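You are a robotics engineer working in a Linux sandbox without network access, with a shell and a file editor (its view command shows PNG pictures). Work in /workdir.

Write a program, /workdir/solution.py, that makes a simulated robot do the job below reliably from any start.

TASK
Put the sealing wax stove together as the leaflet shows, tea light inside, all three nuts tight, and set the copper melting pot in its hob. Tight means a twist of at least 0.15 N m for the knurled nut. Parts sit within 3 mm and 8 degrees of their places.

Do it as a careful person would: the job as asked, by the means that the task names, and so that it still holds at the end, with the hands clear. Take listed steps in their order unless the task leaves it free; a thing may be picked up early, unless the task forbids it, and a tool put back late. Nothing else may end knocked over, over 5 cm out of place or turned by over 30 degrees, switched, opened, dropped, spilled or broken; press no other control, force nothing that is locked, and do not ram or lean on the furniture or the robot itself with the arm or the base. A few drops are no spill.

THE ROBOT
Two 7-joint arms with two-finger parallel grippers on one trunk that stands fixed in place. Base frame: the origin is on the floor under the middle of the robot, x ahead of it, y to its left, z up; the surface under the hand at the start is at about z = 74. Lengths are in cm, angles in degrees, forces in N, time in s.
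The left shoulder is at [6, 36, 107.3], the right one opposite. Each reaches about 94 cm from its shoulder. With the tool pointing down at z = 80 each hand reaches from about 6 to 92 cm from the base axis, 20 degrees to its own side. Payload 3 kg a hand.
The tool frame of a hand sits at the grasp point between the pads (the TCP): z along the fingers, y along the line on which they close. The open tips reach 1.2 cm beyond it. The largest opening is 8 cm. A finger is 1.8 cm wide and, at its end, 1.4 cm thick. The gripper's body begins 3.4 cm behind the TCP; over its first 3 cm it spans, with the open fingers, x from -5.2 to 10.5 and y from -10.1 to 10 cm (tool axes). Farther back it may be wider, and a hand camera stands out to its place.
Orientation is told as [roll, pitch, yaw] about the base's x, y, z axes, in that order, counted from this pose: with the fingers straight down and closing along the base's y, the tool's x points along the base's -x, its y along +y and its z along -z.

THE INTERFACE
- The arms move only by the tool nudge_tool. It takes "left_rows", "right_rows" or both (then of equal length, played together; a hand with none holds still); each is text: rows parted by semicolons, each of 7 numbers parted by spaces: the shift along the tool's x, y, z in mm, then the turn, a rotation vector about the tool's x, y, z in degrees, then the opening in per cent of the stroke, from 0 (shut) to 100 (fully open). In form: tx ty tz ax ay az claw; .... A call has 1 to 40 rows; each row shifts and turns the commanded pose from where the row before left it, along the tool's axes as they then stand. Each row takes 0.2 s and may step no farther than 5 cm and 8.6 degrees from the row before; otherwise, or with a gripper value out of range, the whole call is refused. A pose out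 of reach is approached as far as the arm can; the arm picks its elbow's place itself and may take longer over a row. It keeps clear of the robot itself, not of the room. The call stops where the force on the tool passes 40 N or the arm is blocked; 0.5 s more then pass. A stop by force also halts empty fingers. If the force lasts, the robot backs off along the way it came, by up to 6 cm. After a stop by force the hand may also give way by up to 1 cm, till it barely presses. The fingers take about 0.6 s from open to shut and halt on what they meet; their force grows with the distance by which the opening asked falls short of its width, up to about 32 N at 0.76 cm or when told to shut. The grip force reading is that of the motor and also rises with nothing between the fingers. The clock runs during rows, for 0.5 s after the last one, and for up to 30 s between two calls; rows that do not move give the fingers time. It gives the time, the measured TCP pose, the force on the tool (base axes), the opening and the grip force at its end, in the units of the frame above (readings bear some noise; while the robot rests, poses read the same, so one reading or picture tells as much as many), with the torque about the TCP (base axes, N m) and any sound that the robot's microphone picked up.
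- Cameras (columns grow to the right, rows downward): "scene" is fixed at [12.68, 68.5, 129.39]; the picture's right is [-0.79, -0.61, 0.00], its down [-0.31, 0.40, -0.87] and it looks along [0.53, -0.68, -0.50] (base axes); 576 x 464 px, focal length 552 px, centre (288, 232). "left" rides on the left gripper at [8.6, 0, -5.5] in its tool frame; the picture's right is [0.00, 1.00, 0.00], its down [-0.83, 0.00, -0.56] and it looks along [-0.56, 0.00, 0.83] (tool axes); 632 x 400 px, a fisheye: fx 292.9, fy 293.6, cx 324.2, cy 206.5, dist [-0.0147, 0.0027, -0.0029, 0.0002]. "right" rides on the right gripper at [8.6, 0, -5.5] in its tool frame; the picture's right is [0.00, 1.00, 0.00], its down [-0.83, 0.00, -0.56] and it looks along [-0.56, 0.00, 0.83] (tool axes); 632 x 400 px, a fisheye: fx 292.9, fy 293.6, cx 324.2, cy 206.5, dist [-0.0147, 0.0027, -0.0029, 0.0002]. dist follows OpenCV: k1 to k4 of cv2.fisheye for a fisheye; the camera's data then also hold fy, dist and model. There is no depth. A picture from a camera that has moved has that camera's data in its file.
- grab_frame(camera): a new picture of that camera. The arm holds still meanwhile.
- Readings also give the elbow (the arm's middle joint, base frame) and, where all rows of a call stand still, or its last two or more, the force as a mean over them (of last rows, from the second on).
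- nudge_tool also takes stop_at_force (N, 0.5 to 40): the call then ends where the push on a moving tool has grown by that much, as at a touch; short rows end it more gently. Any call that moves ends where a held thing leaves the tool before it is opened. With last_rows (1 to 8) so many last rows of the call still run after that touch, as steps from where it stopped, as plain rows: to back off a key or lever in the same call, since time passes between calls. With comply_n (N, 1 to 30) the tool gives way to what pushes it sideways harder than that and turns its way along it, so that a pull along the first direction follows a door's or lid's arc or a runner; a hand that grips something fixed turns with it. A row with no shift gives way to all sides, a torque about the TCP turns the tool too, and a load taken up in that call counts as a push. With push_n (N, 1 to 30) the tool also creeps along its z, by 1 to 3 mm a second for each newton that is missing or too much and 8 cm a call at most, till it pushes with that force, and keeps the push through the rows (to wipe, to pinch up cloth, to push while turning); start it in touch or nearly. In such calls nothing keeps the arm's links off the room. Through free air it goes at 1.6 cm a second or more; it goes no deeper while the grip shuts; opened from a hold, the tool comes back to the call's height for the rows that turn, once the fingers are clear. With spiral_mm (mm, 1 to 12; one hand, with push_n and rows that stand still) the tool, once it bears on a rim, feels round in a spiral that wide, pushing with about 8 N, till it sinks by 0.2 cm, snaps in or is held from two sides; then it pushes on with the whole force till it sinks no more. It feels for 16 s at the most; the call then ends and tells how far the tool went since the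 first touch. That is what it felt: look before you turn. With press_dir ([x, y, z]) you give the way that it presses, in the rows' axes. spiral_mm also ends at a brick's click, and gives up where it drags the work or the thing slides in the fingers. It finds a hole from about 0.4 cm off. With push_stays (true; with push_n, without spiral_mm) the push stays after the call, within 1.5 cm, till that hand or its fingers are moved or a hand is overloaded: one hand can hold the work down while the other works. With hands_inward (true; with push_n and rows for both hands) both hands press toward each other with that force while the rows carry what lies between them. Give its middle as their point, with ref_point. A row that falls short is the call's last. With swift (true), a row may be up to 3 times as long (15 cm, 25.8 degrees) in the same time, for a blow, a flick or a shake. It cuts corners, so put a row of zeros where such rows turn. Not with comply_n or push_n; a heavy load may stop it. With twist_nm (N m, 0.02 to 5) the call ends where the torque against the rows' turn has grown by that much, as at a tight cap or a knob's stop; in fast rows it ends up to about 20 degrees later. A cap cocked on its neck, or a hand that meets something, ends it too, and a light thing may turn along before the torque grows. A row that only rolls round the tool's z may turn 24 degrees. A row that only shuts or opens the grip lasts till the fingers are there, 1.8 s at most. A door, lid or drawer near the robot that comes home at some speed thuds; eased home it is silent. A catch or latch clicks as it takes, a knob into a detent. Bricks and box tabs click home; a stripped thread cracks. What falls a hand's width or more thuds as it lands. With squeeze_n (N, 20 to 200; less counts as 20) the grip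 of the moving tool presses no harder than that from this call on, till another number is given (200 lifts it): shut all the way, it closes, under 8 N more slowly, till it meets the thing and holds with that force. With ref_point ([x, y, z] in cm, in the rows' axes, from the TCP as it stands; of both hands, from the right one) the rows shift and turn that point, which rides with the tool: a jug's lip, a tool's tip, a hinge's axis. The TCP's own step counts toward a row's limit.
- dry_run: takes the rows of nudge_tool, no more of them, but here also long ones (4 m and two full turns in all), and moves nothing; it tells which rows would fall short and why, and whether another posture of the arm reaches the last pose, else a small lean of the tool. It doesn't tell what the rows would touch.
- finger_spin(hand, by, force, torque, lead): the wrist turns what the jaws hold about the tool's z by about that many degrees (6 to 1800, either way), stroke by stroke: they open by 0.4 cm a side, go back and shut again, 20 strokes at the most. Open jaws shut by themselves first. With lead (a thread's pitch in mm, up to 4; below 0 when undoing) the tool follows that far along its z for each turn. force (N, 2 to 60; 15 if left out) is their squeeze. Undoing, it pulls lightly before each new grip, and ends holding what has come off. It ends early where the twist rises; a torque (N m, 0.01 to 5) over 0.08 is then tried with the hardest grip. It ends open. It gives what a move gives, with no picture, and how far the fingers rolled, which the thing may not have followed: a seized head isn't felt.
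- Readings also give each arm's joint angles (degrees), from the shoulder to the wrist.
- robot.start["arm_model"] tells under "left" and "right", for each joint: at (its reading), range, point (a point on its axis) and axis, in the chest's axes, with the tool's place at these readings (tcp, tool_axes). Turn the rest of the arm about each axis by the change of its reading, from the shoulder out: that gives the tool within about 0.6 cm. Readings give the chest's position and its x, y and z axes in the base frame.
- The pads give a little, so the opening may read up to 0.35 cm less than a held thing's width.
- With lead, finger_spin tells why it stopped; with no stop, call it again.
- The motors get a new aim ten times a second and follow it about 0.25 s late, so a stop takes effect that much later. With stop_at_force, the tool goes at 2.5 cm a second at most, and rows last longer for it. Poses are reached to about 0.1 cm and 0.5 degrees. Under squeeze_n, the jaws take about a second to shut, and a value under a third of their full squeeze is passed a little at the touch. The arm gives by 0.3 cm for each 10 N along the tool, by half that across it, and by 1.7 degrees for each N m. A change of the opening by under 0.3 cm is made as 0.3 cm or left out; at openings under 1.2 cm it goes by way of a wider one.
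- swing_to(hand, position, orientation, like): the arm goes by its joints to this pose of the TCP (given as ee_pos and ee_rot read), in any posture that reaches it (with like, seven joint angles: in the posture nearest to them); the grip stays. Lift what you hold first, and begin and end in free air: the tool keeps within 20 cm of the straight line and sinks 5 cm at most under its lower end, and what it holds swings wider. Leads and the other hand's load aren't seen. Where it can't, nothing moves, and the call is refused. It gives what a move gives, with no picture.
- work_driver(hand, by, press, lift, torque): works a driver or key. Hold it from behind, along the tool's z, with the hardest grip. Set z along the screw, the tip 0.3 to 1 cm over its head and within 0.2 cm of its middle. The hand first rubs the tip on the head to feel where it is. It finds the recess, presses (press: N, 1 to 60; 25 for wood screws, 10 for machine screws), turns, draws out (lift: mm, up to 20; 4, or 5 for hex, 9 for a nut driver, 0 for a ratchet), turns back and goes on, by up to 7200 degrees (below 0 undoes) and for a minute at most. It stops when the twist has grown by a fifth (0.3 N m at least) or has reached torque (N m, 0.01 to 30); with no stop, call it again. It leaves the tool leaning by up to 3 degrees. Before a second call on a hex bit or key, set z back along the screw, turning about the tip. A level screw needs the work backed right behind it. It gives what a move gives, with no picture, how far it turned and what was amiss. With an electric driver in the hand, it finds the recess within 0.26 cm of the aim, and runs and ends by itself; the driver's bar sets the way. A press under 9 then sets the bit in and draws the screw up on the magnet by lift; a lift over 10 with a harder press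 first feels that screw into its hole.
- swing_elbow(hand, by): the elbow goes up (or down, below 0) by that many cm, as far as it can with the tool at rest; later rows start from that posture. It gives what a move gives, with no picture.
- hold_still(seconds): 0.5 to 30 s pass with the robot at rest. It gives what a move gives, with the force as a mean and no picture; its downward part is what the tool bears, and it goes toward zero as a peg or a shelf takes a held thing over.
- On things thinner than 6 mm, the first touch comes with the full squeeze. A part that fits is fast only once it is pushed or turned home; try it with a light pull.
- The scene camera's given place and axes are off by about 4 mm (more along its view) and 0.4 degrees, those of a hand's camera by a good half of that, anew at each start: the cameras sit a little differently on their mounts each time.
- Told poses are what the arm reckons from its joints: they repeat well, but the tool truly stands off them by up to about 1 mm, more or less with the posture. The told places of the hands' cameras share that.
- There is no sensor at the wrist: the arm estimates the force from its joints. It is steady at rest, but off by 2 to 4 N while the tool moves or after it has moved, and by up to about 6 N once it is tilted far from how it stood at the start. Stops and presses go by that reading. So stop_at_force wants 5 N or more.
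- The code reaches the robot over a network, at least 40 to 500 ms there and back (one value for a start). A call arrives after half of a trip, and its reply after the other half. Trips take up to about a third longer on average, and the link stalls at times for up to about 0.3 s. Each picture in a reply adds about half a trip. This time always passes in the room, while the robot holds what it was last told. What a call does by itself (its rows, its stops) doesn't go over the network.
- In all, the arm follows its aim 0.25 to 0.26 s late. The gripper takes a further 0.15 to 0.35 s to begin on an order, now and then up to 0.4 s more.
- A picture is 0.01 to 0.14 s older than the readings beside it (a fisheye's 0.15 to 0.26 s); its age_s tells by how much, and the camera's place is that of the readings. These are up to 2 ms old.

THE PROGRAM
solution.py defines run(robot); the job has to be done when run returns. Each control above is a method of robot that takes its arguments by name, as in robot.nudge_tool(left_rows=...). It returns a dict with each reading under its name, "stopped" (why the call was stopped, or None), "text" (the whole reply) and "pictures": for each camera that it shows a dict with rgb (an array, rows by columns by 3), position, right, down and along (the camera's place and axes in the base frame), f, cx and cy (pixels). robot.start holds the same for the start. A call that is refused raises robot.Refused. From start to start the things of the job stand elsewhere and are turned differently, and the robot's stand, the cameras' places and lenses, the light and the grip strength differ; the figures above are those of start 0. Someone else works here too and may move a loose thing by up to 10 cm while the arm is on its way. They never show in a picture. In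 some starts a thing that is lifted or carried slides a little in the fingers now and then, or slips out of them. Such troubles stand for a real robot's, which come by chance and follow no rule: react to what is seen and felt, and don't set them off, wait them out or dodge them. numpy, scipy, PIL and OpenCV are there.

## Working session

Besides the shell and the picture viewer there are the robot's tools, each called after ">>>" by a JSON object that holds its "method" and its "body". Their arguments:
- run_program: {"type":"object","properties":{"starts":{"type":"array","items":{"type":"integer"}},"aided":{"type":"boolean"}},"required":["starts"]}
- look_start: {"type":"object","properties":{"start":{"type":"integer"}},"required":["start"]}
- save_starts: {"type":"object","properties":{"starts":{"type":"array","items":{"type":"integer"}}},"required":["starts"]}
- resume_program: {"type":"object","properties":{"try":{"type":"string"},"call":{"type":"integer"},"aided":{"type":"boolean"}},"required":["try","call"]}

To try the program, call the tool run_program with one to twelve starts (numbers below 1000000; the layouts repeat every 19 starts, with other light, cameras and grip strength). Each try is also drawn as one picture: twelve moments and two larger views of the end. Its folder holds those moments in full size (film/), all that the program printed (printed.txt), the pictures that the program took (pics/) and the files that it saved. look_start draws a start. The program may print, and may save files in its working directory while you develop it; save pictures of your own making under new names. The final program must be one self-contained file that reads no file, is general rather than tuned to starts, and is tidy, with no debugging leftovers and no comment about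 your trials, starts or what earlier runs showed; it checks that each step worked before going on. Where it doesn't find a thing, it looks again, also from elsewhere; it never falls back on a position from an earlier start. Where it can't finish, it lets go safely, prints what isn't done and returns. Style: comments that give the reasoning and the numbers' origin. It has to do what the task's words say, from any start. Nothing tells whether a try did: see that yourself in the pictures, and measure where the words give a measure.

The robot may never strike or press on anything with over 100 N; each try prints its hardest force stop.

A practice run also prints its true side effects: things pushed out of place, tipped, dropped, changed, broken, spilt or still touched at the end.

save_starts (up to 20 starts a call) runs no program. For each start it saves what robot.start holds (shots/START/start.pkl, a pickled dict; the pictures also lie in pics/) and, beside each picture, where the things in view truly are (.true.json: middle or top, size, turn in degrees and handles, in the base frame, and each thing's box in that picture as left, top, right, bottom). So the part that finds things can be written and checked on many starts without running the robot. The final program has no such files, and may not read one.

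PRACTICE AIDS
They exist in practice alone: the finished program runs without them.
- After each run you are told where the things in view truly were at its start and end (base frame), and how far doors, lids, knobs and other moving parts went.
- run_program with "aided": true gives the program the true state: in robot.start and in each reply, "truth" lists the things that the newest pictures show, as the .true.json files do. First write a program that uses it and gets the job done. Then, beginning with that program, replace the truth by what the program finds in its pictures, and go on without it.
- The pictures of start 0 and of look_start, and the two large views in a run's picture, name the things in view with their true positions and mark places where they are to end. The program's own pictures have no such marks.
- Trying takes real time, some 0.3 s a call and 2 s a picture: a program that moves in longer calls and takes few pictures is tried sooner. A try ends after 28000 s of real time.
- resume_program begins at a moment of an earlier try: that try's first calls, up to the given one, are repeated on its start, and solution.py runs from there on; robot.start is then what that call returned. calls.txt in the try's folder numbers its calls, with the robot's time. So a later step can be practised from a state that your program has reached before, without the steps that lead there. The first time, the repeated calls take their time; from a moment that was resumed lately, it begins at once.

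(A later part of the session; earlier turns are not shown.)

```bash
cd /workdir; cat src/a_head.py src/b_vision.py
```

```text
"""Builds the sealing wax stove: base, tea light, three pillars, hob plate, three nuts, pot.

Every part is a set of coaxial or parallel drums. The hand cameras find the parts by their
colour and then fit the drums' outlines to the edges in the pictures, which gives places to
about half a millimetre. The same fit watches a part while it is held and checks it once it
is seated. Lengths are in cm, angles in degrees, forces in N, all in the robot's base frame.
"""
from collections import namedtuple

import cv2
import numpy as np
from scipy.ndimage import gaussian_filter1d, maximum_filter
from scipy.spatial.transform import Rotation

UP = np.array([0.0, 0.0, 1.0])
TABLE = 74.0                # given with the task
BOARD = TABLE + 0.9         # top of the pine work board


class Mishap(Exception):
    """A step did not come off; it may be tried again after a new look."""


class GiveUp(Exception):
    """A step has failed too often."""


# ---------------------------------------------------------------- geometry

def unit(v):
    return v / np.maximum(np.linalg.norm(v, axis=-1, keepdims=True), 1e-9)


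def heading(angle):
    """Level unit vector(s) at this angle from the base's x."""
    a = np.radians(angle)
    return np.stack([np.cos(a), np.sin(a), np.zeros_like(a)], -1)


def bearing(v):
    return np.degrees(np.arctan2(v[1], v[0]))


def span(a, b):
    """Distance in plan view."""
    return np.hypot(a[..., 0] - b[..., 0], a[..., 1] - b[..., 1])


def at_height(p, z):
    return np.array([p[0], p[1], z], float)


def nearest(angle, wanted, period=360):
    """The angle, give or take whole periods, that lies nearest to the wanted one."""
    return angle + period * np.round((wanted - angle) / period)


def rotation(vector):
    """Matrix of a rotation vector in radians."""
    return Rotation.from_rotvec(vector).as_matrix()


def about_z(angle):
    return rotation(np.radians(angle) * UP)


FINGERS_DOWN = np.diag([-1.0, 1.0, -1.0])


def tool_axes(rpy):
    """Columns are the tool's axes, for roll, pitch and yaw as the robot tells them."""
    return Rotation.from_euler("xyz", rpy, degrees=True).as_matrix() @ FINGERS_DOWN


def tool_angles(axes):
    return Rotation.from_matrix(axes @ FINGERS_DOWN).as_euler("xyz", degrees=True)


# ---------------------------------------------------------------- the parts

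# Sizes were measured on the parts. A part's origin is the middle of its underside.
Drum = namedtuple("Drum", "stuff r z0 z1 x y", defaults=(0.0, 0.0))
Hole = namedtuple("Hole", "stuff r z x y", defaults=(0.0, 0.0))

STUDS = 4.6 * heading(np.array([0.0, 120.0, 240.0]))
DECK, RECESS, HOB, STUD_TIP = 2.2, 1.7, 7.2, 8.35       # heights over the base's underside
DRUMS = {
    "base": [Drum("walnut", 6.6, 0, DECK)] + [Drum("brass", 0.28, DECK, STUD_TIP, *s[:2]) for s in STUDS],
    "tea light": [Drum("wax", 1.85, 0, 1.53)],
    "pillar": [Drum("brass", 0.68, 0, 4.6)],
    "plate": [Drum("iron", 5.9, 0, 0.4)],
    "nut": [Drum("brass", 1.18, 0.4, 1.4), Drum("brass", 0.675, 0, 0.4)],
    "pot": [Drum("copper", 2.06, 0.8, 2.6), Drum("copper", 1.575, 0, 0.8)],
}
HOLES = {
    "pillar": [Hole("brass", 0.32, 4.6), Hole("brass", 0.32, 0)],
    "plate": [Hole("iron", 1.68, 0.4)] + [Hole("any", 0.36, 0.4, *s[:2]) for s in STUDS],
    "nut": [Hole("brass", 0.28, 1.4), Hole("brass", 0.28, 0)],
    "pot": [Hole("lip", 2.0, 2.6)],
}


class Part:
    """A thing of the job and where it is."""

    def __init__(self, kind, pos, axes=np.eye(3), drums=None, holes=None):
        self.kind, self.pos, self.axes = kind, np.array(pos, float), np.array(axes)
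        self.drums = DRUMS[kind] if drums is None else drums
        self.holes = HOLES.get(kind, []) if holes is None else holes
        self.radius = max(d.r for d in self.drums)
        self.height = max(d.z1 for d in self.drums)
        self.support = 0.0      # share of its outline that the last fit found in the pictures

    def placed(self, pos, axes):
        return Part(self.kind, pos, axes, self.drums, self.holes)

    def close_up(self):
        """From near by, in the hand's shadow, a tea light shows as a plain cup with its lip."""
        return Part(self.kind, self.pos, self.axes, [Drum("any", 1.85, 0, 1.65)]) if self.kind == "tea light" else self

    def point(self, local):
        return self.pos + np.asarray(local, float) @ self.axes.T

    def local(self, points):
        return (points - self.pos) @ self.axes

    def within(self, origin, axes):
        """The same part, told in another frame."""
        return self.placed((self.pos - origin) @ axes, axes.T @ self.axes)

    def carried(self, origin, axes):
        """The inverse of within."""
        return self.placed(origin + axes @ self.pos, axes @ self.axes)

    @property
    def middle(self):
        return self.point(UP * self.height / 2)

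    @property
    def tilt(self):
        return np.degrees(np.arccos(np.clip(self.axes[2, 2], -1, 1)))

    @property
    def yaw(self):
        return bearing(self.axes[:, 0])

    def columns(self):
        """Upright columns (x, y, top, radius) that enclose the part."""
        lean = np.sin(np.radians(self.tilt))
        return [(*(self.point((d.x, d.y, z)) + UP * d.r * lean), d.r)
                for d in self.drums for z in np.linspace(d.z1, d.z0, 1 if self.tilt < 10 else 4)]

    def fills(self, views):
        """How well the colour inside its outline fits its material."""
        drum = self.drums[0]
        points = self.point(0.6 * drum.r * heading(np.arange(0.0, 360.0, 30.0)) + UP * drum.z1)
        return plan_view(views, drum.stuff, points).mean()

    def outline(self, eye):
        """The edges seen from the eye: points, tangents, outward directions and materials."""
        eye = self.local(eye)
        spacing = np.linalg.norm(eye) / 120      # about 2.5 pixels
        pieces = []

        def rim(shape, z):
            ring = heading(np.linspace(0, 360, int(np.clip(6.28 * shape.r / spacing, 14, 120)), endpoint=False))
            return (shape.x, shape.y, z) + shape.r * ring, np.cross(UP, ring), ring

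        def add(owner, stuff, points, along, out):
            seen = ~self.hides(eye, points, owner, stuff)
            pieces.append((points[seen], along[seen], out[seen], np.full(seen.sum(), stuff, object)))

        for drum in self.drums:
            for z, side in ((drum.z0, -1), (drum.z1, 1)):
                points, along, ring = rim(drum, z)
                wall_seen = np.sum((eye - points) * ring, 1) > 0
                face_seen = side * (eye[2] - z) > 0
                keep = wall_seen != face_seen
                if drum.stuff == "wax":                     # its cup mirrors what is around it
                    keep = np.full(len(points), side > 0 and face_seen)
                elif drum.stuff in ("walnut", "iron"):      # their lower edges drown in shadow
                    keep &= side > 0
                out = np.where((wall_seen & (not face_seen))[:, None], side * UP, ring)
                add(drum, drum.stuff, points[keep], along[keep], out[keep])
            to_eye = (eye - (drum.x, drum.y, 0)) * (1, 1, 0)
            if drum.stuff in ("brass", "copper") and np.linalg.norm(to_eye) > 1.2 * drum.r:
                graze = np.degrees(np.arccos(drum.r / np.linalg.norm(to_eye)))
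                length = (drum.z1 - drum.z0) * np.linalg.norm(to_eye) / np.linalg.norm(eye)
                z = np.linspace(drum.z0, drum.z1, int(length / spacing) + 2)[1:-1, None]
                for out in heading(bearing(to_eye) + np.array([graze, -graze])):
                    add(drum, drum.stuff, (drum.x, drum.y, 0) + drum.r * out + z * UP, 0 * z + UP, 0 * z + out)
        for hole in self.holes:
            if (eye[2] - hole.z) * (1 if hole.z > 0 else -1) > 0.3 * np.linalg.norm(eye):
                points, along, ring = rim(hole, hole.z)
                keep = (np.sum((eye - points) * ring, 1) > 0) | (hole.r < 1)
                add(None, hole.stuff, points[keep], along[keep], -ring[keep])
        points, along, out, stuff = (np.concatenate(column) for column in zip(*pieces))
        return self.point(points), along @ self.axes.T, out @ self.axes.T, stuff

    def hides(self, eye, points, owner, stuff):
        """Whether another drum covers these points, or backs them with the same material."""
        hidden = np.zeros(len(points), bool)
        ray = points - eye
        for drum in self.drums:
            if drum is owner:
                continue
            start = eye[:2] - (drum.x, drum.y)
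            a = np.sum(ray[:, :2] ** 2, 1) + 1e-9
            mid = -(ray[:, :2] @ start) / a
            half = np.sqrt(np.maximum(mid ** 2 - (start @ start - drum.r ** 2) / a, 0))
            faces = (np.array([drum.z0, drum.z1]) - eye[2]) / (ray[:, 2:] + 1e-9)
            enter, leave = np.maximum(mid - half, faces.min(1)), np.minimum(mid + half, faces.max(1))
            hidden |= (enter < leave) & ((enter < 0.995) | (owner is not None and drum.stuff == stuff))
        return hidden


# ---------------------------------------------------------------- pictures

LENS = np.array([8.6, 0.0, -5.5])       # a hand camera's place in the tool frame, as given
_cos, _sin = np.cos(np.radians(34.29)), np.sin(np.radians(34.29))
LENS_AXES = np.array([[0, 1, 0], [-_cos, 0, -_sin], [-_sin, 0, _cos]]).T

# Colours are taken relative to the pine board's, which removes a camera's cast and gain.
# Each material has a mix of red, green and blue that falls when its outline is crossed outward.
SIGNALS = {"brass": (0.5, 0.5, -1.0), "copper": (1.0, -0.5, -0.5), "wax": (0.0, 0.3, 0.5),
           "walnut": (0.0, -0.5, -0.5), "iron": (-1.0, 0.0, 0.0), "lip": (0.0, 1.0, 0.0), "any": (0.0, 0.0, 0.0)}


def ramp(value, none, full):
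    return np.clip((value - none) / (full - none), 0, 1)


class Camera:
    """What has been learnt about one hand camera: its true seat and the board's colour in it."""

    def __init__(self):
        self.error = np.zeros(6)        # shift and rotation vector, in the tool frame
        self.pine = None


class View:
    """A picture with the pose of the hand that took it."""

    def __init__(self, picture, camera, tcp, axes, opening):
        self.lens, self.camera, self.tcp, self.axes, self.opening = picture, camera, tcp, axes, opening
        self.cover = []                 # parts known to be in the way
        self.image = picture["rgb"].astype(np.float32)
        if camera.pine is None:         # the board fills most of the place in front of the robot
            place = np.stack(np.meshgrid(np.arange(62.0, 82), np.arange(-25.0, 25), [BOARD]), -1).reshape(-1, 3)
            camera.pine = np.median(self.sample(self.image, self.project(place[self.sees(place)])), 0)
        self.image /= camera.pine
        self.maps = {}

    @property
    def eye(self):
        return self.tcp + self.axes @ (LENS + self.camera.error[:3])

    def project(self, points):
        c = (points - self.eye) @ (self.axes @ rotation(self.camera.error[3:]) @ LENS_AXES)
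        r = np.hypot(c[..., 0], c[..., 1]) + 1e-9
        t = np.arctan2(r, c[..., 2])
        bent = t * np.polyval([*self.lens["dist"][::-1], 1.0], t * t) / r
        return np.stack([self.lens["cx"] + self.lens["f"] * bent * c[..., 0],
                         self.lens["cy"] + self.lens["fy"] * bent * c[..., 1]], -1)

    def sees(self, points):
        """Whether points lie in the lit part of the fisheye picture, and not behind the hand."""
        u, v = np.moveaxis(self.project(points), -1, 0)
        seen = (v > 3) & (v < 352) & (np.hypot(u - self.lens["cx"], v - self.lens["cy"]) < 295)
        ray = (points - self.tcp) @ self.axes - LENS + 1e-9
        for box in finger_boxes(self.opening):
            ends = (box - LENS) / ray[..., None, :]
            enter, leave = ends.min(-2).max(-1), ends.max(-2).min(-1)
            seen &= (enter > leave) | (enter > 0.99)
        for part in self.cover:
            hidden = part.hides(part.local(self.eye), part.local(points).reshape(-1, 3), None, None)
            seen &= ~hidden.reshape(seen.shape)
        return seen

    @staticmethod
    def sample(image, uv):
        flat = uv.reshape(len(uv), -1, 2).astype(np.float32)
        values = cv2.remap(image, flat, None, cv2.INTER_LINEAR, borderMode=cv2.BORDER_REPLICATE)
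        return values.reshape(uv.shape[:-1] + image.shape[2:])

    def likeness(self, stuff):
        """From 0 to 1, how well each pixel's colour fits a material.

        Relative to the board, green/red and blue/red are 0.8 and 0.25 for brass, 0.2 to 0.5 and
        0.2 for copper, 0.8 and 0.8 for walnut, 1.15 and 1.6 for the plate, 1.14 and 1.43 for
        wax, 1.25 and 1.6 for the table. Plate, table and wax differ in red: 0.3, 0.6, 1.15.
        """
        if not self.maps:
            red, green, blue = cv2.split(cv2.GaussianBlur(self.image, (0, 0), 1.0) + 0.01)
            green, blue = green / red, blue / red
            self.maps = {
                "pine": ramp(blue, 0.7, 0.85) * ramp(blue, 1.35, 1.2) * ramp(green, 0.88, 0.94),
                "brass": ramp(blue, 0.8, 0.45) * ramp(green, 0.55, 0.68),
                "copper": ramp(blue, 0.9, 0.6) * ramp(green, 0.75, 0.6),
                "walnut": ramp(blue, 0.4, 0.6) * ramp(green, 0.97, 0.88) * ramp(red, 0.9, 0.7),
                "iron": ramp(blue, 1.15, 1.35) * ramp(red, 0.6, 0.4),
                "wax": ramp(blue, 1.1, 1.25) * ramp(green, 1.24, 1.18) * ramp(red, 0.5, 0.7),
            }
        return self.maps[stuff]

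    def edges(self, uv, normal, stuff, reach):
        """Looks along each normal for the steepest edge; gives its offset and whether there is one."""
        t = np.arange(-reach - 1, reach + 1.01, 0.5)
        side = normal[:, None, ::-1] * (1, -1)
        line = uv[:, None] + t[:, None] * normal[:, None]
        colour = sum(self.sample(self.image, line + k * side) for k in (-1, 0, 1)) / 3
        change = -2 * gaussian_filter1d(colour, 1.6, axis=1, order=1, mode="nearest")
        fall = np.einsum("ntc,nc->nt", change, np.array([SIGNALS[s] for s in stuff]))
        steep = np.linalg.norm(change, axis=2) / np.sqrt(3)
        fall = np.where((stuff == "any")[:, None], steep, np.sqrt(steep * np.maximum(fall, 0)))
        i = (fall * (1 - 0.4 * (t / (reach + 1)) ** 2))[:, 2:-2].argmax(1) + 2
        before, peak, after = (fall[np.arange(len(uv)), i + k] for k in (-1, 0, 1))
        offset = t[i] + np.clip(0.25 * (before - after) / np.minimum(before - 2 * peak + after, -1e-6), -0.5, 0.5)
        return offset, (peak > np.where(stuff == "wax", 0.045, 0.025)) & (np.abs(offset) < reach)


def finger_boxes(opening):
    """The two fingers as boxes in the tool frame: tips 1.4 thick, shanks wider and farther out."""
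    gap = opening / 2
    right = [np.array([(-0.95, gap, -0.7), (0.95, gap + 1.45, 1.25)]),
             np.array([(-1.15, gap + 0.4, -3.4), (1.15, gap + 2.8, -0.7)])]
    return right + [np.sort(box * (1, -1, 1), axis=0) for box in right]


# Expected errors (cm and radians) of a first guess; they say what a fit may change.
FLAT = np.array([2, 2, 1e-3, 1e-4, 1e-4, 0.3])          # stands on a known surface
LOOSE = np.array([2, 2, 1, 0.4, 0.4, 0.3])
SEATING = np.array([0.4] * 3 + [0.005] * 3)            # a camera on its mount, as given


def fit(guess, views, doubt, reaches=(9, 6, 4, 3, 2, 2), frame=np.eye(3), calibrate=False):
    """Moves a part till its outline lies on the edges in the pictures.

    Each round looks for edges within a reach of so many pixels and takes a robust Gauss-Newton
    step. With calibrate, the seat of the views' camera is solved for along with the part.
    """
    part, moved, camera = guess.placed(guess.pos, guess.axes), np.zeros(6), views[0].camera
    for reach in reaches:
        slopes, offsets, shares, middle = [], [], [], part.middle
        for view in views:
            points, along, out, stuff = part.outline(view.eye)
            seen = view.sees(points)
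            if seen.sum() < 8:
                continue
            points, along, out, stuff = points[seen], along[seen], out[seen], stuff[seen]
            uv = view.project(points)
            shift = np.stack([view.project(points + 1e-3 * e) - uv for e in np.eye(3)], -1) / 1e-3
            normal = unit(np.einsum("nij,nj->ni", shift, along))[:, ::-1] * (1, -1)
            slope = np.einsum("ni,nij->nj", normal, shift)
            outward = np.where(np.sum(slope * out, 1) < 0, -1.0, 1.0)[:, None]
            offset, found = view.edges(uv, normal * outward, stuff, reach)
            slope = slope * outward
            slopes.append(np.hstack([slope @ frame, np.cross(points - middle, slope) @ frame,
                                     -slope @ view.axes, -np.cross(points - view.eye, slope) @ view.axes])[found])
            offsets.append(offset[found])
            shares.append((np.sum(found & (np.abs(offset) < 1.2)), len(offset)))
        if not shares:
            part.support = 0.0
            break
        size = 12 if calibrate else 6
        slope, offset = np.vstack(slopes)[:, :size], np.concatenate(offsets)
        prior, so_far = np.r_[doubt, SEATING][:size] ** -2.0, np.r_[moved, camera.error][:size]
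        step = np.zeros(size)
        for scale in (reach, reach / 2, reach / 4):
            weighted = slope.T / (1 + ((offset - slope @ step) / scale) ** 2)
            step = np.linalg.solve(weighted @ slope + np.diag(prior), weighted @ offset - prior * so_far)
        moved += step[:6]
        turn = rotation(frame @ step[3:6])
        part = part.placed(middle + frame @ step[:3] + turn @ (part.pos - middle), turn @ part.axes)
        part.support = np.sum(shares, 0)[0] / (np.sum(shares, 0)[1] + 5)
        if calibrate:
            camera.error = camera.error + step[6:]
    return part


def plan_view(views, stuff, cells):
    """How well the material's colour fits at each cell, as a mean of the views that see it."""
    seen = np.array([view.sees(cells) for view in views])
    values = np.array([view.sample(view.likeness(stuff), view.project(cells)) for view in views])
    return ((seen * values).sum(0) / np.maximum(seen.sum(0), min(2, len(views)))).astype(np.float32)


CELL = 0.25


def cells_around(centre, half_x, half_y, z):
    x, y = np.arange(-half_x, half_x, CELL) + centre[0], np.arange(-half_y, half_y, CELL) + centre[1]
    return np.stack(np.meshgrid(x, y, [z], indexing="ij"), -1)[:, :, 0]


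def disc(radius):
    return cv2.getStructuringElement(cv2.MORPH_ELLIPSE, (2 * int(radius / CELL) + 1,) * 2)


class Board:
    """The work board, 29 by 74, in coordinates across (away from the robot) and along (leftward)."""

    def __init__(self, views):
        cells = cells_around((72, -3), 24, 58, BOARD)
        pine = cv2.morphologyEx((plan_view(views, "pine", cells) > 0.45).astype(np.uint8), cv2.MORPH_OPEN, disc(0.75))
        count, labels, stats, _ = cv2.connectedComponentsWithStats(pine)
        if count < 2 or stats[1:, cv2.CC_STAT_AREA].max() * CELL ** 2 < 1000:
            raise Mishap("the work board is not to be seen")
        top = cells[labels == 1 + stats[1:, cv2.CC_STAT_AREA].argmax()][:, :2].astype(np.float32)
        centre, _, angle = cv2.minAreaRect(top)
        self.centre, self.axes = at_height(centre, 0), about_z(nearest(angle, 0, 90))

    def local(self, points):
        return np.moveaxis((points - self.centre) @ self.axes, -1, 0)[:2]

    def point(self, across, along):
        return self.centre + np.stack(np.broadcast_arrays(across, along, BOARD), -1) @ self.axes.T

    def inset(self, points):
        """How far inside the board's edges the points lie."""
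        across, along = self.local(points)
        return np.minimum(14.5 - np.abs(across), 37.0 - np.abs(along))

    def near(self, points):
        """Whether the points are on the board or on the bare table around it."""
        across, along = self.local(points)
        return (across > -20) & (across < 16.5) & (np.abs(along) < 47)

    def floor(self, points):
        """The height that the hand must stay over. The leaflet slopes up just behind the board."""
        across, along = self.local(points)
        height = np.where(self.inset(points) > -0.3, BOARD, TABLE)
        height = np.maximum(height, TABLE + 1.4 * (across - 15.5))
        return np.where(np.abs(along) > 52, TABLE + 15, height)      # the wall, and other work


# For each kind: its material, the height at which to look for it and the radius it fills there.
PATCHES = {"base": ("walnut", BOARD + DECK, 5.5), "plate": ("iron", BOARD + 1.5, 5.0),
           "hob": ("iron", BOARD + HOB, 5.0), "tea light": ("wax", BOARD + 1.4, 1.3),
           "pot": ("copper", BOARD + 1.6, 1.5),
           "nut": ("brass", BOARD + 0.5, 0.75), "pillar": ("brass", BOARD + 0.5, 0.45)}


def patches(views, kind, centre, half_x, half_y):
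    """Places where all views that see them show the kind's colour, the likeliest first."""
    stuff, z, radius = PATCHES[kind]
    cells = cells_around(centre, half_x, half_y, z)
    kernel = disc(radius).astype(np.float32)
    score = cv2.filter2D(plan_view(views, stuff, cells), -1, kernel / kernel.sum(), borderType=cv2.BORDER_CONSTANT)
    score = cv2.GaussianBlur(score, (0, 0), 1.5)
    peaks = (score > 0.3) & (score == maximum_filter(score, len(kernel) + 4))
    return cells[peaks][np.argsort(-score[peaks])]


def with_yaw(part, views):
    """Turns the base or the plate so that its studs or holes lie where the pictures show them."""
    angles = np.arange(0.0, 360.0, 2.0)
    score = np.zeros(len(angles))
    for view in views:
        if part.kind != "plate":
            points = part.pos + 4.6 * heading(angles)[:, None] + np.linspace(DECK + 0.5, STUD_TIP, 12)[:, None] * UP
            value = view.sample(view.likeness("brass"), view.project(points)).mean(1)
        else:
            points = part.pos + np.linspace(4.45, 4.75, 3)[:, None] * heading(angles)[:, None] + 0.4 * UP
            value = np.log(view.sample(view.image, view.project(points)).mean((1, 2)) + 0.02)
            value = np.abs(value - gaussian_filter1d(value, 8, mode="wrap"))
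        score += gaussian_filter1d(value * view.sees(points[:, -1]), 1.5, mode="wrap")
    return part.placed(part.pos, about_z(angles[score.reshape(3, -1).sum(0).argmax()]))


def lying(kind, middle, tilt, toward):
    """A part with this middle whose axis leans so far toward a bearing."""
    axes = rotation(np.radians(tilt) * heading(toward + 90.0))
    return Part(kind, middle - axes[:, 2] * Part(kind, middle).height / 2, axes)


def recognise(views, kind, place):
    """The pose of a part of this kind near the place that fits the pictures best."""
    if kind in ("base", "plate"):
        found = []
        for z in (BOARD, BOARD + 1.4)[:1 + (kind == "plate")]:      # the plate's two bars are 1.4 high
            rim = fit(Part(kind, at_height(place, z), drums=DRUMS[kind][:1], holes=[]), views, FLAT, (14, 9, 5))
            found.append(fit(with_yaw(Part(kind, rim.pos), views), views, LOOSE, (5, 4, 3, 2, 2)))
        return max(found, key=lambda p: p.support)
    half = Part(kind, place).height / 2
    standing = max((fit(Part(kind, at_height(place, z)), views, FLAT) for z in (BOARD, TABLE)), key=lambda p: p.support)
    if standing.support > 0.8:
        return standing
    if kind == "pillar":
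        guesses = [lying(kind, at_height(place, BOARD + 0.4), 90, a) for a in range(0, 180, 30)]
    else:       # propped on the board's edge, or upside down
        guesses = [lying(kind, at_height(place, BOARD + half - 0.4), 35, a) for a in range(0, 360, 90)]
        guesses.append(lying(kind, at_height(place, BOARD + half), 180, 0))
    other = max((fit(g, views, LOOSE, (9, 7, 5, 4, 3, 2, 2)) for g in guesses), key=lambda p: p.support)
    return other if other.support > standing.support + 0.1 else standing
```

```bash
cd /workdir; cat src/c_arm.py src/d_plan.py
```

```text
# ---------------------------------------------------------------- the arms

STROKE = 8.0                # largest opening
TRAVEL = 88.0               # TCP height at which the fingertips clear the stove by 3


class Arm:
    """One arm. All moves start from the measured pose, so a stop needs no bookkeeping."""

    def __init__(self, robot, side, readings):
        self.robot, self.side, self.readings = robot, side, readings
        self.sign = 1 if side == "left" else -1
        self.shoulder = np.array([6.0, 36.0 * self.sign, 107.3])
        self.home = np.array([56.0, 36.0 * self.sign, 102.0])
        self.claw = 100.0
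        self.camera = Camera()

    def reading(self, name):
        return np.array(self.readings[f"{self.side}_{name}"], float)

    @property
    def pos(self):
        return self.reading("ee_pos")

    @property
    def rpy(self):
        return self.unwound(self.pos, self.reading("ee_rot"))

    @property
    def axes(self):
        return tool_axes(self.reading("ee_rot"))

    @property
    def opening(self):
        return float(self.reading("opening"))

    def mid_yaw(self, p):
        """Middle of the last joint's range, which runs from -209 to 119 from the arm's plane."""
        return bearing(p - self.shoulder) - 45 * self.sign

    def unwound(self, p, rpy):
        return np.array([rpy[0], rpy[1], nearest(rpy[2], self.mid_yaw(p))])

    def slack(self, p, rpy):
        """By how much the pose lies within reach.

        In the arm's model the last joint's axis passes 8.8 beside the wrist, 20.7 behind the
        TCP, and the stretched arm holds the wrist 71.9 from the shoulder.
        """
        if abs(self.unwound(p, rpy)[2] - self.mid_yaw(p)) > 145:
            return -1.0
        z = tool_axes(rpy)[:, 2]
        d = p - 20.7 * z - self.shoulder
        return 71.9 - np.hypot(d @ z, np.linalg.norm(d - (d @ z) * z) - 8.8)

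    def call(self, control, **arguments):
        """Runs one of the robot's controls; tells whether it was stopped."""
        try:
            reply = control(**arguments)
        except self.robot.Refused as refusal:
            raise Mishap(f"the robot refused a move: {refusal}") from refusal
        self.readings.update(reply)
        if "left the tool" in (reply["stopped"] or ""):
            raise Mishap("the part slipped out of the fingers")
        return bool(reply["stopped"])

    def send(self, rows, **options):
        """Plays rows of shift (cm), turn and opening; tells whether the call was stopped."""
        for first in range(0, len(rows), 40):
            text = "; ".join(
                " ".join(f"{v:.3f}" for v in (*(10 * np.array(row[:3])), *row[3:]))
                for row in rows[first:first + 40])
            if self.call(self.robot.nudge_tool, **{f"{self.side}_rows": text}, **options):
                return True
        return False

    def rest(self, rows=1):
        return [[0, 0, 0, 0, 0, 0, self.claw]] * rows

    def rows_along(self, waypoints, step):
        """Rows for straight legs that start and end gently."""
        rows, p, rpy = [], self.pos, self.rpy
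        for goal, goal_rpy in waypoints:
            goal_rpy = self.unwound(goal, goal_rpy)
            size = max(np.linalg.norm(goal - p) / step, np.linalg.norm(goal_rpy - rpy) / 8.0)
            shares = np.ones(int(np.ceil(size)) + 1) if size > 1 else np.ones(1)
            shares[[0, -1]] = 0.5
            start, start_rpy = p, rpy
            for share in np.cumsum(shares) / shares.sum():
                q, q_rpy = start + share * (goal - start), start_rpy + share * (goal_rpy - start_rpy)
                axes = tool_axes(rpy)
                turn = Rotation.from_matrix(axes.T @ tool_axes(q_rpy)).as_rotvec(degrees=True)
                rows.append([*(axes.T @ (q - p)), *turn, self.claw])
                p, rpy = q, q_rpy
        return rows

    def move(self, p, rpy=None, via=(), step=4.0, exact=False):
        """Goes through free air. An exact move takes out what the servos leave over."""
        rpy = self.rpy if rpy is None else rpy
        for _ in range(3):
            if self.send(self.rows_along([*via, (p, rpy)], step) + self.rest()):
                raise Mishap("the hand met something on its way")
            via, miss = (), np.linalg.norm(self.pos - p)
            if miss < (0.035 if exact else 0.4):
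                return
        if miss > 0.4:
            raise Mishap("the hand did not get to its place")

    def raise_elbow(self):
        """The elbow creeps sideways as the hand turns. Upright, it is clear of wall and other arm."""
        sideways = unit(np.cross(UP, self.pos - 20.7 * self.axes[:, 2] - self.shoulder))
        if abs((self.reading("elbow") - self.shoulder) @ sideways) > 8:
            self.call(self.robot.swing_elbow, hand=self.side, by=25)

    def travel(self, p, rpy, height=TRAVEL, exact=False):
        """Goes up, across and down."""
        if self.pos[2] > TRAVEL - 2 and self.claw > 0:
            self.raise_elbow()
        via = []
        if self.pos[2] < height - 0.5:
            via.append((at_height(self.pos, height), self.rpy))
        if p[2] < height - 0.5:
            via.append((at_height(p, height), rpy))
        self.move(p, rpy, via, exact=exact)

    def feel(self, p, rpy=None, step=0.5, force=6.0):
        """Goes slowly toward p; tells whether it met something first."""
        rpy = self.rpy if rpy is None else rpy
        return self.send(self.rows_along([(p, rpy)], step), stop_at_force=force)

    def roll(self, angle, row=23.0, **options):
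        """Turns the hand about its fingers' axis, clockwise from above."""
        count = int(abs(angle) / row) + 1
        return self.send([[0, 0, 0, 0, 0, angle / count, self.claw]] * count, **options)

    def open(self, width):
        self.claw = min(100.0, 100.0 * width / STROKE)
        self.send(self.rest())

    def shut(self, squeeze=200):
        self.claw = 0.0
        self.send(self.rest(), squeeze_n=squeeze)

    def look(self):
        picture = self.robot.grab_frame(camera=self.side)["pictures"][self.side]
        return View(picture, self.camera, self.pos, self.axes, self.opening)

    def viewpoint(self, target, yaw, distance, angle=30.0):
        """A pose whose camera sees the target from this far, so many degrees off the fingers' way.

        The hand leans no more than its reach asks for.
        """
        ray = np.array([-np.sin(np.radians(angle)), 0.0, np.cos(np.radians(angle))])
        for pitch in (0, -8, -16, -24):
            rpy = np.array([0.0, pitch, yaw])
            p = target - tool_axes(rpy) @ (LENS + distance * ray)
            p[2] = max(p[2], TRAVEL)
            if self.slack(p, rpy) > 1.0:
                return p, rpy
        return None


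# ---------------------------------------------------------------- keeping the hand clear

# The hand behind its fingers, as boxes in the tool frame: the span given with the task, cut
# down to what the other hand's camera shows of it.
HAND = [np.array(box) for box in (
    ((-2.1, -10.1, -5.0), (2.1, 10.1, -3.4)),       # the body's lower edge
    ((-3.2, -10.4, -11.0), (3.2, 10.4, -5.0)),      # the body
    ((-5.2, -2.0, -8.0), (-3.2, 2.0, -4.7)),        # a block on its far side
    ((3.2, -1.0, -9.0), (6.5, 1.0, -5.7)),          # the camera's stalk
    ((6.5, -2.2, -8.0), (10.7, 2.2, -3.8)),         # the camera
    ((-5.5, -5.5, -25.0), (5.5, 5.5, -11.0)))]      # the wrist


def skin(boxes, spacing):
    """Points spread over the boxes' faces."""
    points = []
    for low, high in boxes:
        lines = [np.linspace(a, b, int((b - a) / spacing) + 2) for a, b in zip(low, high)]
        grid = np.stack(np.meshgrid(*lines), -1).reshape(-1, 3)
        points.append(grid[((grid == low) | (grid == high)).any(1)])
    return np.vstack(points)


HAND_SKIN = np.vstack([skin(HAND[:-1], 1.0), skin(HAND[-1:], 2.5)])


def hand_points(tcp, rpy, opening):
    return tcp + np.vstack([skin(finger_boxes(opening), 0.6), HAND_SKIN]) @ tool_axes(rpy).T


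def gap_to(points, columns):
    """The least distance of the points from the columns. What clears them may come straight down."""
    columns = np.array(columns)
    points = points[points[:, 2] < columns[:, 2].max() + 2, None]
    if not len(points):
        return 2.0
    return min(2.0, np.maximum(span(points, columns) - columns[:, 3], points[..., 2] - columns[:, 2]).min())


def righted(held):
    """Tool axes, near yaw 0, in which a held part stands upright."""
    return Rotation.align_vectors([UP], [FINGERS_DOWN @ held.axes[:, 2]])[0].as_matrix() @ FINGERS_DOWN


def tool_for(held, pos, yaw):
    """The tool's pose that stands a held part on pos."""
    axes = about_z(yaw) @ righted(held)
    return pos - axes @ held.pos, tool_angles(axes)


# How each kind is taken: the point between the pads (in the part's frame) and how far beyond
# the TCP it lies, the opening before and the reading after the grip, the squeeze, and the
# pitches with which it can go straight on to the stove.
Grip = namedtuple("Grip", "point depth opening width squeeze pitches")
GRIPS = {
    # By the top of a stud, jaws along the radius, so that the pads' length bears its weight.
    "base": Grip((4.6, 0, 6.9), 0.6, 2.8, 0.56, 200, ()),
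    # High and gently, for the thin cup. The lean takes the hand's body past the two far studs.
    "tea light": Grip((0, 0, 1.25), 0.85, 5.8, 3.68, 20, (-6,)),
    "pillar": Grip((0, 0, 3.5), 0.3, 3.6, 1.3, 200, (0, -8, -16)),
    # One finger in the middle hole, the other on the rim between two stud holes.
    "plate": Grip(3.66 * heading(60.0) + 0.2 * UP, 0.3, 5.85, 4.35, 200, (0,)),
    "nut": Grip((0, 0, 0.9), 0.55, 4.4, 2.38, 200, (0, -8, -16)),
    # High, so that the fingertips end half a centimetre over the plate.
    "pot": Grip((0, 0, 2.0), 0.5, 6.2, 4.1, 200, (0, -8)),
}
ANY_PITCH = (0, -8, 8, -16, 16, -24, 24, 32, 40, 48)    # beyond -24 the camera would touch down

Grasp = namedtuple("Grasp", "tcp rpy")


def grasp_poses(part, pitches):
    """The gripped point with each orientation in which the jaws would close squarely on it."""
    grip = GRIPS[part.kind]
    if part.kind in ("base", "plate"):
        for third in (0, 120, 240):
            point = part.point(about_z(third) @ grip.point)
            for turn in (90, -90) + (70, 110, -70, -110) * (part.kind == "base"):
                for pitch in pitches:
                    yield point, np.array([0, pitch, bearing(point - part.pos) + turn])
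        return
    level = part.tilt < 8
    for yaw in np.arange(0, 360, 15) if level else bearing(part.axes[:, 2]) + np.array([0, 180]):
        for pitch in pitches:
            yield part.point(grip.point), np.array([0, pitch, yaw])


def hand_gaps(points, tcp, yaws):
    """For each yaw, how far the points keep from an upright hand with its TCP here."""
    local = np.einsum("ni,kij->knj", points - tcp, np.array([tool_axes((0, 0, yaw)) for yaw in yaws]))
    boxes = HAND + finger_boxes(GRIPS["nut"].opening)
    return np.min([np.maximum(low - local, local - high).max(-1).min(-1) for low, high in boxes], 0)
```

```bash
cd /workdir; sed -n 1,330p src/e_job.py
```

```text
# ---------------------------------------------------------------- the job

# Over the base's underside: where a part's underside meets its stud or hole, and where it rests.
# A nut rests 0.6 over the plate, which is six turns of its M6 thread.
ENTRY = {"tea light": DECK, "pillar": STUD_TIP, "plate": STUD_TIP, "nut": STUD_TIP, "pot": HOB}
REST = {"tea light": RECESS, "pillar": DECK, "plate": HOB - 0.4, "nut": HOB + 0.6, "pot": HOB - 0.8}
COUNT = {"tea light": 1, "pillar": 3, "plate": 1, "nut": 3, "pot": 1}
PITCH = 0.1
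TIGHT = 0.18                # N m; a fifth over what the task asks, for the reading's noise
CARRY = BOARD + STUD_TIP + 1.3      # height of a carried part's underside; it may slide by 0.9
AROUND_NUT = 3.8            # opening with which the fingers turn freely round a nut
LEVEL = np.zeros(3)

Hold = namedtuple("Hold", "worker low high helper press rpy")


class Job:
    def __init__(self, robot):
        self.robot, self.readings = robot, dict(robot.start)
        self.arms = [Arm(robot, side, self.readings) for side in ("left", "right")]
        self.board = self.base = self.site = None
        self.loose = []         # the parts that lie about
        self.mounted = {}       # (kind, stud) -> the part's place in the base's frame
        self.unsure = None      # (kind, stud) of a part that may have got there but was not yet seen
        self.held = None        # the part in the hand, in the tool frame
        self.holder = None

    # ------------------------------------------------------------ what is where

    def stove(self, more=None):
        """The base with all that is fixed on it, as one part."""
        places = dict(self.mounted)
        if more:
            places[more] = self.base.local(self.seat(*more).pos)
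        drums, holes = list(DRUMS["base"]), []
        for (kind, _), (x, y, z) in places.items():
            if kind != "tea light":         # it has play in its recess
                drums += [d._replace(x=x, y=y, z0=d.z0 + z, z1=d.z1 + z) for d in DRUMS[kind]]
            if kind == "plate":
                holes.append(HOLES[kind][0]._replace(z=HOB))
        return Part("base", self.base.pos, self.base.axes, drums, holes)

    def stoves(self):
        """The ways the stove may look now."""
        return [self.stove()] + [self.stove(self.unsure)] * bool(self.unsure)

    def seat(self, kind, stud):
        """The part as it would rest on the stove."""
        local = UP * REST[kind] + (STUDS[stud] if COUNT[kind] == 3 else 0)
        return Part(kind, self.base.point(local), self.base.axes)

    def obstacles(self, but=None):
        rack = [(*self.board.point(u, v)[:2], BOARD + 1.4, 0.8) for u in np.arange(-9.5, -2, 1.0) for v in (15.4, 20.4)]
        pegs = [(*self.board.point(u, 29.0)[:2], BOARD + 1.4, 0.5) for u in (-11.0, -5.0, 1.0)]
        parts = [p for p in self.loose if p is not but] + [self.stove()] * (but is not self.base)
        return rack + pegs + [column for part in parts for column in part.columns()]

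    def use(self, arm):
        """Takes the other arm out of the way."""
        for other in self.arms:
            if other is not arm and np.linalg.norm(other.pos - other.home) > 1:
                other.travel(other.home, LEVEL)
        return arm

    def best_arm(self, place):
        return self.use(min(self.arms, key=lambda arm: span(place, arm.shoulder)))

    def views_of(self, arm, target, ways):
        """Pictures of the target, from each (yaw, distance, angle) that the arm can reach."""
        views = []
        for yaw, distance, angle in ways:
            pose = arm.viewpoint(target, yaw, distance, angle)
            if pose is not None:
                arm.travel(*pose)
                views.append(arm.look())
        if len(views) < 2:
            raise Mishap("no good view of the part is within reach")
        return views

    def both_sides(self, arm, target, distance, angle):
        """Two pictures of the target, 80 degrees apart."""
        ahead = bearing(target - arm.shoulder)
        turns = (-40, 40) if arm.rpy[2] < ahead else (40, -40)
        return self.views_of(arm, target, [(ahead + turn, distance, angle) for turn in turns])

    def overview(self):
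        """Four pictures that show every place on the board at least twice."""
        left, right = self.arms
        views = []
        for arm, y in ((left, 30.0), (right, -14.0), (right, -36.0), (left, 8.0)):
            arm.claw = 100.0
            arm.travel(np.array([56.0, y, 102.0]), LEVEL)
            views.append(arm.look())
        return views

    def survey(self):
        """Finds the board, the stove and every loose part anew."""
        views = self.overview()
        self.board = Board(views)
        self.find_stove(views)
        if not all(arm.camera.error.any() for arm in self.arms):
            self.calibrate()
            self.board = Board(views)
        for view in views:
            view.cover = [self.stove()]
        self.loose = []
        for kinds in (("plate",), ("tea light",), ("pot",), ("nut", "pillar")):
            missing = {k: COUNT[k] - sum(key[0] == k for key in self.mounted) for k in kinds}
            if not any(missing.values()):
                continue
            places = patches(views, kinds[-1], self.board.centre, 24, 50)
            places = places[self.board.near(places) & (span(places, self.base.pos) > 6)][:10]
            found = [max((recognise(views, k, p) for k in kinds), key=lambda q: q.support) for p in places]
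            for part in sorted(found, key=lambda q: -q.support * q.fills(views)):
                apart = all(span(part.middle, q.middle) > 0.8 * (part.radius + q.radius) for q in self.loose)
                if missing[part.kind] and part.support > 0.5 and apart and TABLE < part.middle[2] < BOARD + 3:
                    missing[part.kind] -= 1
                    self.loose.append(part)

    def find_stove(self, views):
        found = []
        if not self.mounted:
            found = [recognise(views, "base", p) for p in patches(views, "base", self.board.centre, 20, 40)[:3]]
        else:
            for stove in self.stoves():
                for place in patches(views, "hob" if stove.holes else "base", self.board.centre, 20, 40)[:3]:
                    guess = stove.placed(at_height(place, BOARD), np.eye(3))
                    yaw = nearest(with_yaw(guess, views).yaw, self.base.yaw, 120)
                    for axes in (self.base.axes, about_z(yaw)):
                        found.append(fit(guess.placed(guess.pos, axes), views, FLAT, (12, 9, 6, 4, 3, 2, 2)))
        if not found or max(part.support for part in found) < 0.4:
            raise Mishap("the stove's base is not to be seen")
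        best = max(found, key=lambda part: part.support)
        self.base = Part("base", at_height(best.pos, BOARD), about_z(best.yaw))

    def calibrate(self):
        """Learns how each camera sits on its hand, from views all round the base."""
        for arm in self.arms:
            ahead = bearing(self.base.pos - arm.shoulder)
            ways = [(ahead + turn * arm.sign, distance, angle) for turn, distance, angle in
                    ((85, 19, 25), (50, 24, 45), (0, 17, 30), (-50, 22, 45), (-95, 21, 18), (-165, 19, 25))]
            views = self.views_of(self.use(arm), self.base.pos + 3 * UP, ways)
            base = fit(self.base, views, FLAT + (0, 0, 0, 0.03, 0.03, 0), (10, 8, 6, 4, 3, 2, 2), calibrate=True)
            if base.support < 0.6:
                arm.camera.error = np.zeros(6)
                raise Mishap("the base was not where it had been seen")
            self.base = Part("base", base.pos, base.axes)

    def examine(self, arm, part):
        """Looks closely at a loose part, from two sides, and brings its pose up to date."""
        views = self.both_sides(arm, part.middle, 18, 30)
        reach = part.radius + 2
        found = [recognise(views, part.kind, p) for p in patches(views, part.kind, part.middle, reach, reach)[:2]]
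        found = [p for p in found if p.support > 0.6 and span(p.middle, part.middle) < 2.5]
        if not found:
            raise Mishap(f"the {part.kind} is no longer where it was seen")
        best = max(found, key=lambda p: p.support)
        part.pos, part.axes = best.pos, best.axes

    def inspect(self, arm):
        """Looks at the stove from two sides and brings its pose up to date."""
        views = self.both_sides(arm, self.base.pos + 5 * UP, 19, 22)
        self.locate(views, (12, 8, 5, 3, 2, 2))
        return views

    def locate(self, views, reaches):
        """The hand's told height is off by up to 0.1, which a single view would take for a shift."""
        doubt = np.array([1.0, 1.0, 0.1, 1e-4, 1e-4, 0.1])
        fits = [fit(s.placed(at_height(s.pos, BOARD), about_z(s.yaw)), views, doubt, reaches) for s in self.stoves()]
        stove = max(fits, key=lambda s: s.support)
        if stove.support < 0.5:
            raise Mishap("the stove is no longer where it was seen")
        self.base = Part("base", at_height(stove.pos, BOARD), stove.axes)

    def measure(self, arm, key, seat):
        """Where a part that should be on the stove is, in the base's frame; None if it is not there."""
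        local = self.base.local(seat.pos)
        views = self.inspect(arm)
        others = dict(self.mounted)
        self.mounted.pop(key, None)
        for view in views:
            view.cover = [self.stove()]
        self.mounted = others
        guess = seat.placed(self.base.point(local), self.base.axes)
        part = fit(guess, views, np.array([0.5, 0.5, 0.5, 0.03, 0.03, 0.1]), (7, 5, 4, 3, 2, 2))
        return self.base.local(part.pos) if part.support > 0.5 and span(part.pos, guess.pos) < 0.25 else None

    # ------------------------------------------------------------ taking and putting down

    def room(self, arm, tcp, rpy, opening, obstacles):
        """The hand's least distance from things in this pose; below 0 if it cannot be there."""
        if min(arm.slack(tcp, rpy), arm.slack(at_height(tcp, TRAVEL + 1), rpy)) < 0.7:
            return -1.0
        points = hand_points(tcp, rpy, opening)
        body = points[-len(HAND_SKIN):]
        if (body[:, 2] - self.board.floor(body)).min() < 0.5:
            return -1.0
        return gap_to(points, obstacles)

    def choose_grasp(self, arm, part, pitches):
        """The roomiest, most upright grasp, or None."""
        grip, obstacles, options = GRIPS[part.kind], self.obstacles(but=part), []
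        ends, (least, most) = [part], (-25, 33)
        if part.kind == "pillar":
            least, most = -42, 75
            if part.tilt > 45:          # either end may become the top
                ends.append(part.placed(part.point(UP * part.height), part.axes @ np.diag([1, -1, -1])))
        for end in ends:
            for point, rpy in grasp_poses(end, pitches):
                axes = tool_axes(rpy)
                later = np.degrees(np.arctan2(end.axes[:, 2] @ axes[:, 0], -end.axes[:, 2] @ axes[:, 2]))
                if not least <= later <= most:
                    continue            # the pitch with which the part would stand upright
                tips = hand_points(point - grip.depth * axes[:, 2], rpy, grip.opening)[:-len(HAND_SKIN)]
                back = max(0.0, 0.12 - (tips[:, 2] - self.board.floor(tips)).min()) / -axes[2, 2]
                tcp = point - (grip.depth + back) * axes[:, 2]
                room = self.room(arm, tcp, rpy, grip.opening, obstacles)
                if room > 0.25 and back < 1.45 - grip.depth:
                    twist = abs(nearest(rpy[2] - bearing(tcp - arm.shoulder), 0))
                    cost = abs(later) / 16 + abs(rpy[1]) / 48 + twist / 180 + 2 * back - 2 * min(room, 1.2)
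                    options.append((cost + 0.5 * (arm.slack(tcp, rpy) < 2), Grasp(tcp, rpy), end))
        if not options:
            return None
        _, grasp, end = min(options, key=lambda option: option[0])
        part.pos, part.axes = end.pos, end.axes
        return grasp

    def pick(self, arm, part, grasp):
        grip = GRIPS[part.kind]
        arm.claw = 100 * grip.opening / STROKE
        # Fast to where the tips still clear a pillar that may have been put in the way, then by feel.
        arm.travel(at_height(grasp.tcp, max(grasp.tcp[2] + 3, 82.0)), grasp.rpy, exact=True)
        seen = fit(part.close_up(), [arm.look()], np.array([0.3, 0.3, 0.1, 0.01, 0.01, 0.03]), (6, 4, 3, 2))
        if seen.support < 0.4 or span(seen.middle, part.middle) > 0.4:
            raise Mishap(f"the {part.kind} has been moved")
        if arm.feel(grasp.tcp, grasp.rpy, force=7) and arm.pos[2] > grasp.tcp[2] + 0.25:
            raise Mishap(f"the fingers met something on their way down to the {part.kind}")
        held = part.within(arm.pos, arm.axes)
        arm.shut(grip.squeeze)
        if abs(arm.opening - grip.width) > 0.3:
            raise Mishap(f"the fingers did not close on the {part.kind}")
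        points = [held.point(about_z(third) @ grip.point) for third in (0, 120, 240)]
        held.pos[1] -= min(points, key=np.linalg.norm)[1]        # the jaws centre what they grip
        self.held, self.holder = held, arm
        if part is not self.base:
            self.loose.remove(part)
        arm.move(arm.pos + 1.0 * UP, step=0.5)

    def watch(self, arm):
        """Checks that the part is still held and takes up any way that it has slid; gives the picture.

        It slides by its weight, that is downward; a pillar may also swing between the pads.
        """
        view = arm.look()
        part = self.held.carried(view.tcp, view.axes)
        doubt = np.array([0.04, 0.04, 0.15, 0.005, 0.06 if part.kind == "pillar" else 0.005, 0.03])
        shape = part.close_up()
        seen = max((fit(shape.placed(part.pos - drop * UP, part.axes), [view], doubt, (4, 3, 2, 2), view.axes)
                    for drop in np.arange(-0.4, 1.3, 0.2)), key=lambda p: p.support)
        if abs(arm.opening - GRIPS[part.kind].width) > 0.3 or seen.support < 0.45:
            raise Mishap(f"the {part.kind} is not in the fingers as it should be")
        if abs(seen.pos[2] - part.pos[2]) > 0.2 or seen.axes[:, 2] @ part.axes[:, 2] < np.cos(np.radians(2.5)):
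            part = part.placed(seen.pos, seen.axes)
            self.held = part.within(view.tcp, view.axes)
        view.cover = [part]
        return view

    def carry(self, arm, pos, yaw):
        """Takes the held part there, no higher than the things beside its way ask for."""
        tcp, rpy = tool_for(self.held, pos, yaw)
        columns = np.array(self.obstacles(but=self.base if self.held.kind == "base" else None))
        near = (span(np.linspace(arm.pos, tcp, 20)[:, None], columns) - columns[:, 3]).min(0) < 13
        bottom = max([BOARD + 1, *columns[near, 2]]) + 1.8
        arm.travel(tcp, rpy, height=max(bottom + tcp[2] - pos[2], arm.pos[2], tcp[2]), exact=True)

    def release(self, arm, play=0.6):
        """Opens by so much a side and draws the hand straight up."""
        arm.open(arm.opening + 2 * play)
        self.held = self.holder = None
        arm.move(arm.pos + 2.5 * UP, step=0.8)

    def stand(self, arm, spots):
        """Stands the held part on the first of these spots that leaves the hand room."""
        obstacles = self.obstacles(but=self.base if self.held.kind == "base" else None)
        opening = GRIPS[self.held.kind].opening
        for spot in spots:
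            yaws = arm.rpy[2] + np.array(sorted(range(-180, 180, 15), key=abs))
            yaw = next((y for y in yaws if self.room(arm, *tool_for(self.held, spot, y), opening, obstacles) > 0.6), None)
            if yaw is not None:
                break
        else:
            raise Mishap(f"there is no free place for the {self.held.kind}")
        self.carry(arm, spot + 2.0 * UP, yaw)
        self.watch(arm)
        arm.move(*tool_for(self.held, spot + 1.0 * UP, yaw), step=1.0)
        arm.feel(*tool_for(self.held, spot - 0.3 * UP, yaw), step=0.2)
        part = self.held.carried(arm.pos, arm.axes)
        part = Part(part.kind, at_height(part.pos, BOARD), about_z(part.yaw))
        self.release(arm)
        if part.kind == "base":
            self.base = part
        else:
            self.loose.append(part)

    def free_spots(self, arm, part):
        """Places on the board where the part is easy to take again, the nearest first."""
        spots = self.board.point(*np.mgrid[-13:10, -35:36].reshape(2, -1).astype(float))
        columns = np.array(self.obstacles(but=part))
        free = (span(spots[:, None], columns) - columns[:, 3]).min(1) > part.radius + 2.5
        free &= (self.board.inset(spots) > part.radius + 1.2) & (span(spots, arm.shoulder) < 76)
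        free &= span(spots, self.site) > part.radius + 12.5
        return spots[free][np.argsort(span(spots[free], part.middle))]

    def shift(self, arm, part):
        """Moves a part that lies askew, far off or in the way to a better place."""
        grasp = self.choose_grasp(arm, part, ANY_PITCH)
        if grasp is None:
            raise Mishap(f"the {part.kind} cannot be gripped where it lies")
        spots = self.free_spots(arm, part)
        self.pick(arm, part, grasp)
        self.stand(arm, spots)

    def take(self, kind):
        """Ends with a part of this kind in a hand, gripped as the stove needs it."""
        for _ in range(3):
            parts = [p for p in self.loose if p.kind == kind]
            if not parts:
                raise Mishap(f"no {kind} is to be seen")
            part = min(parts, key=lambda p: span(p.pos, self.base.pos))
```

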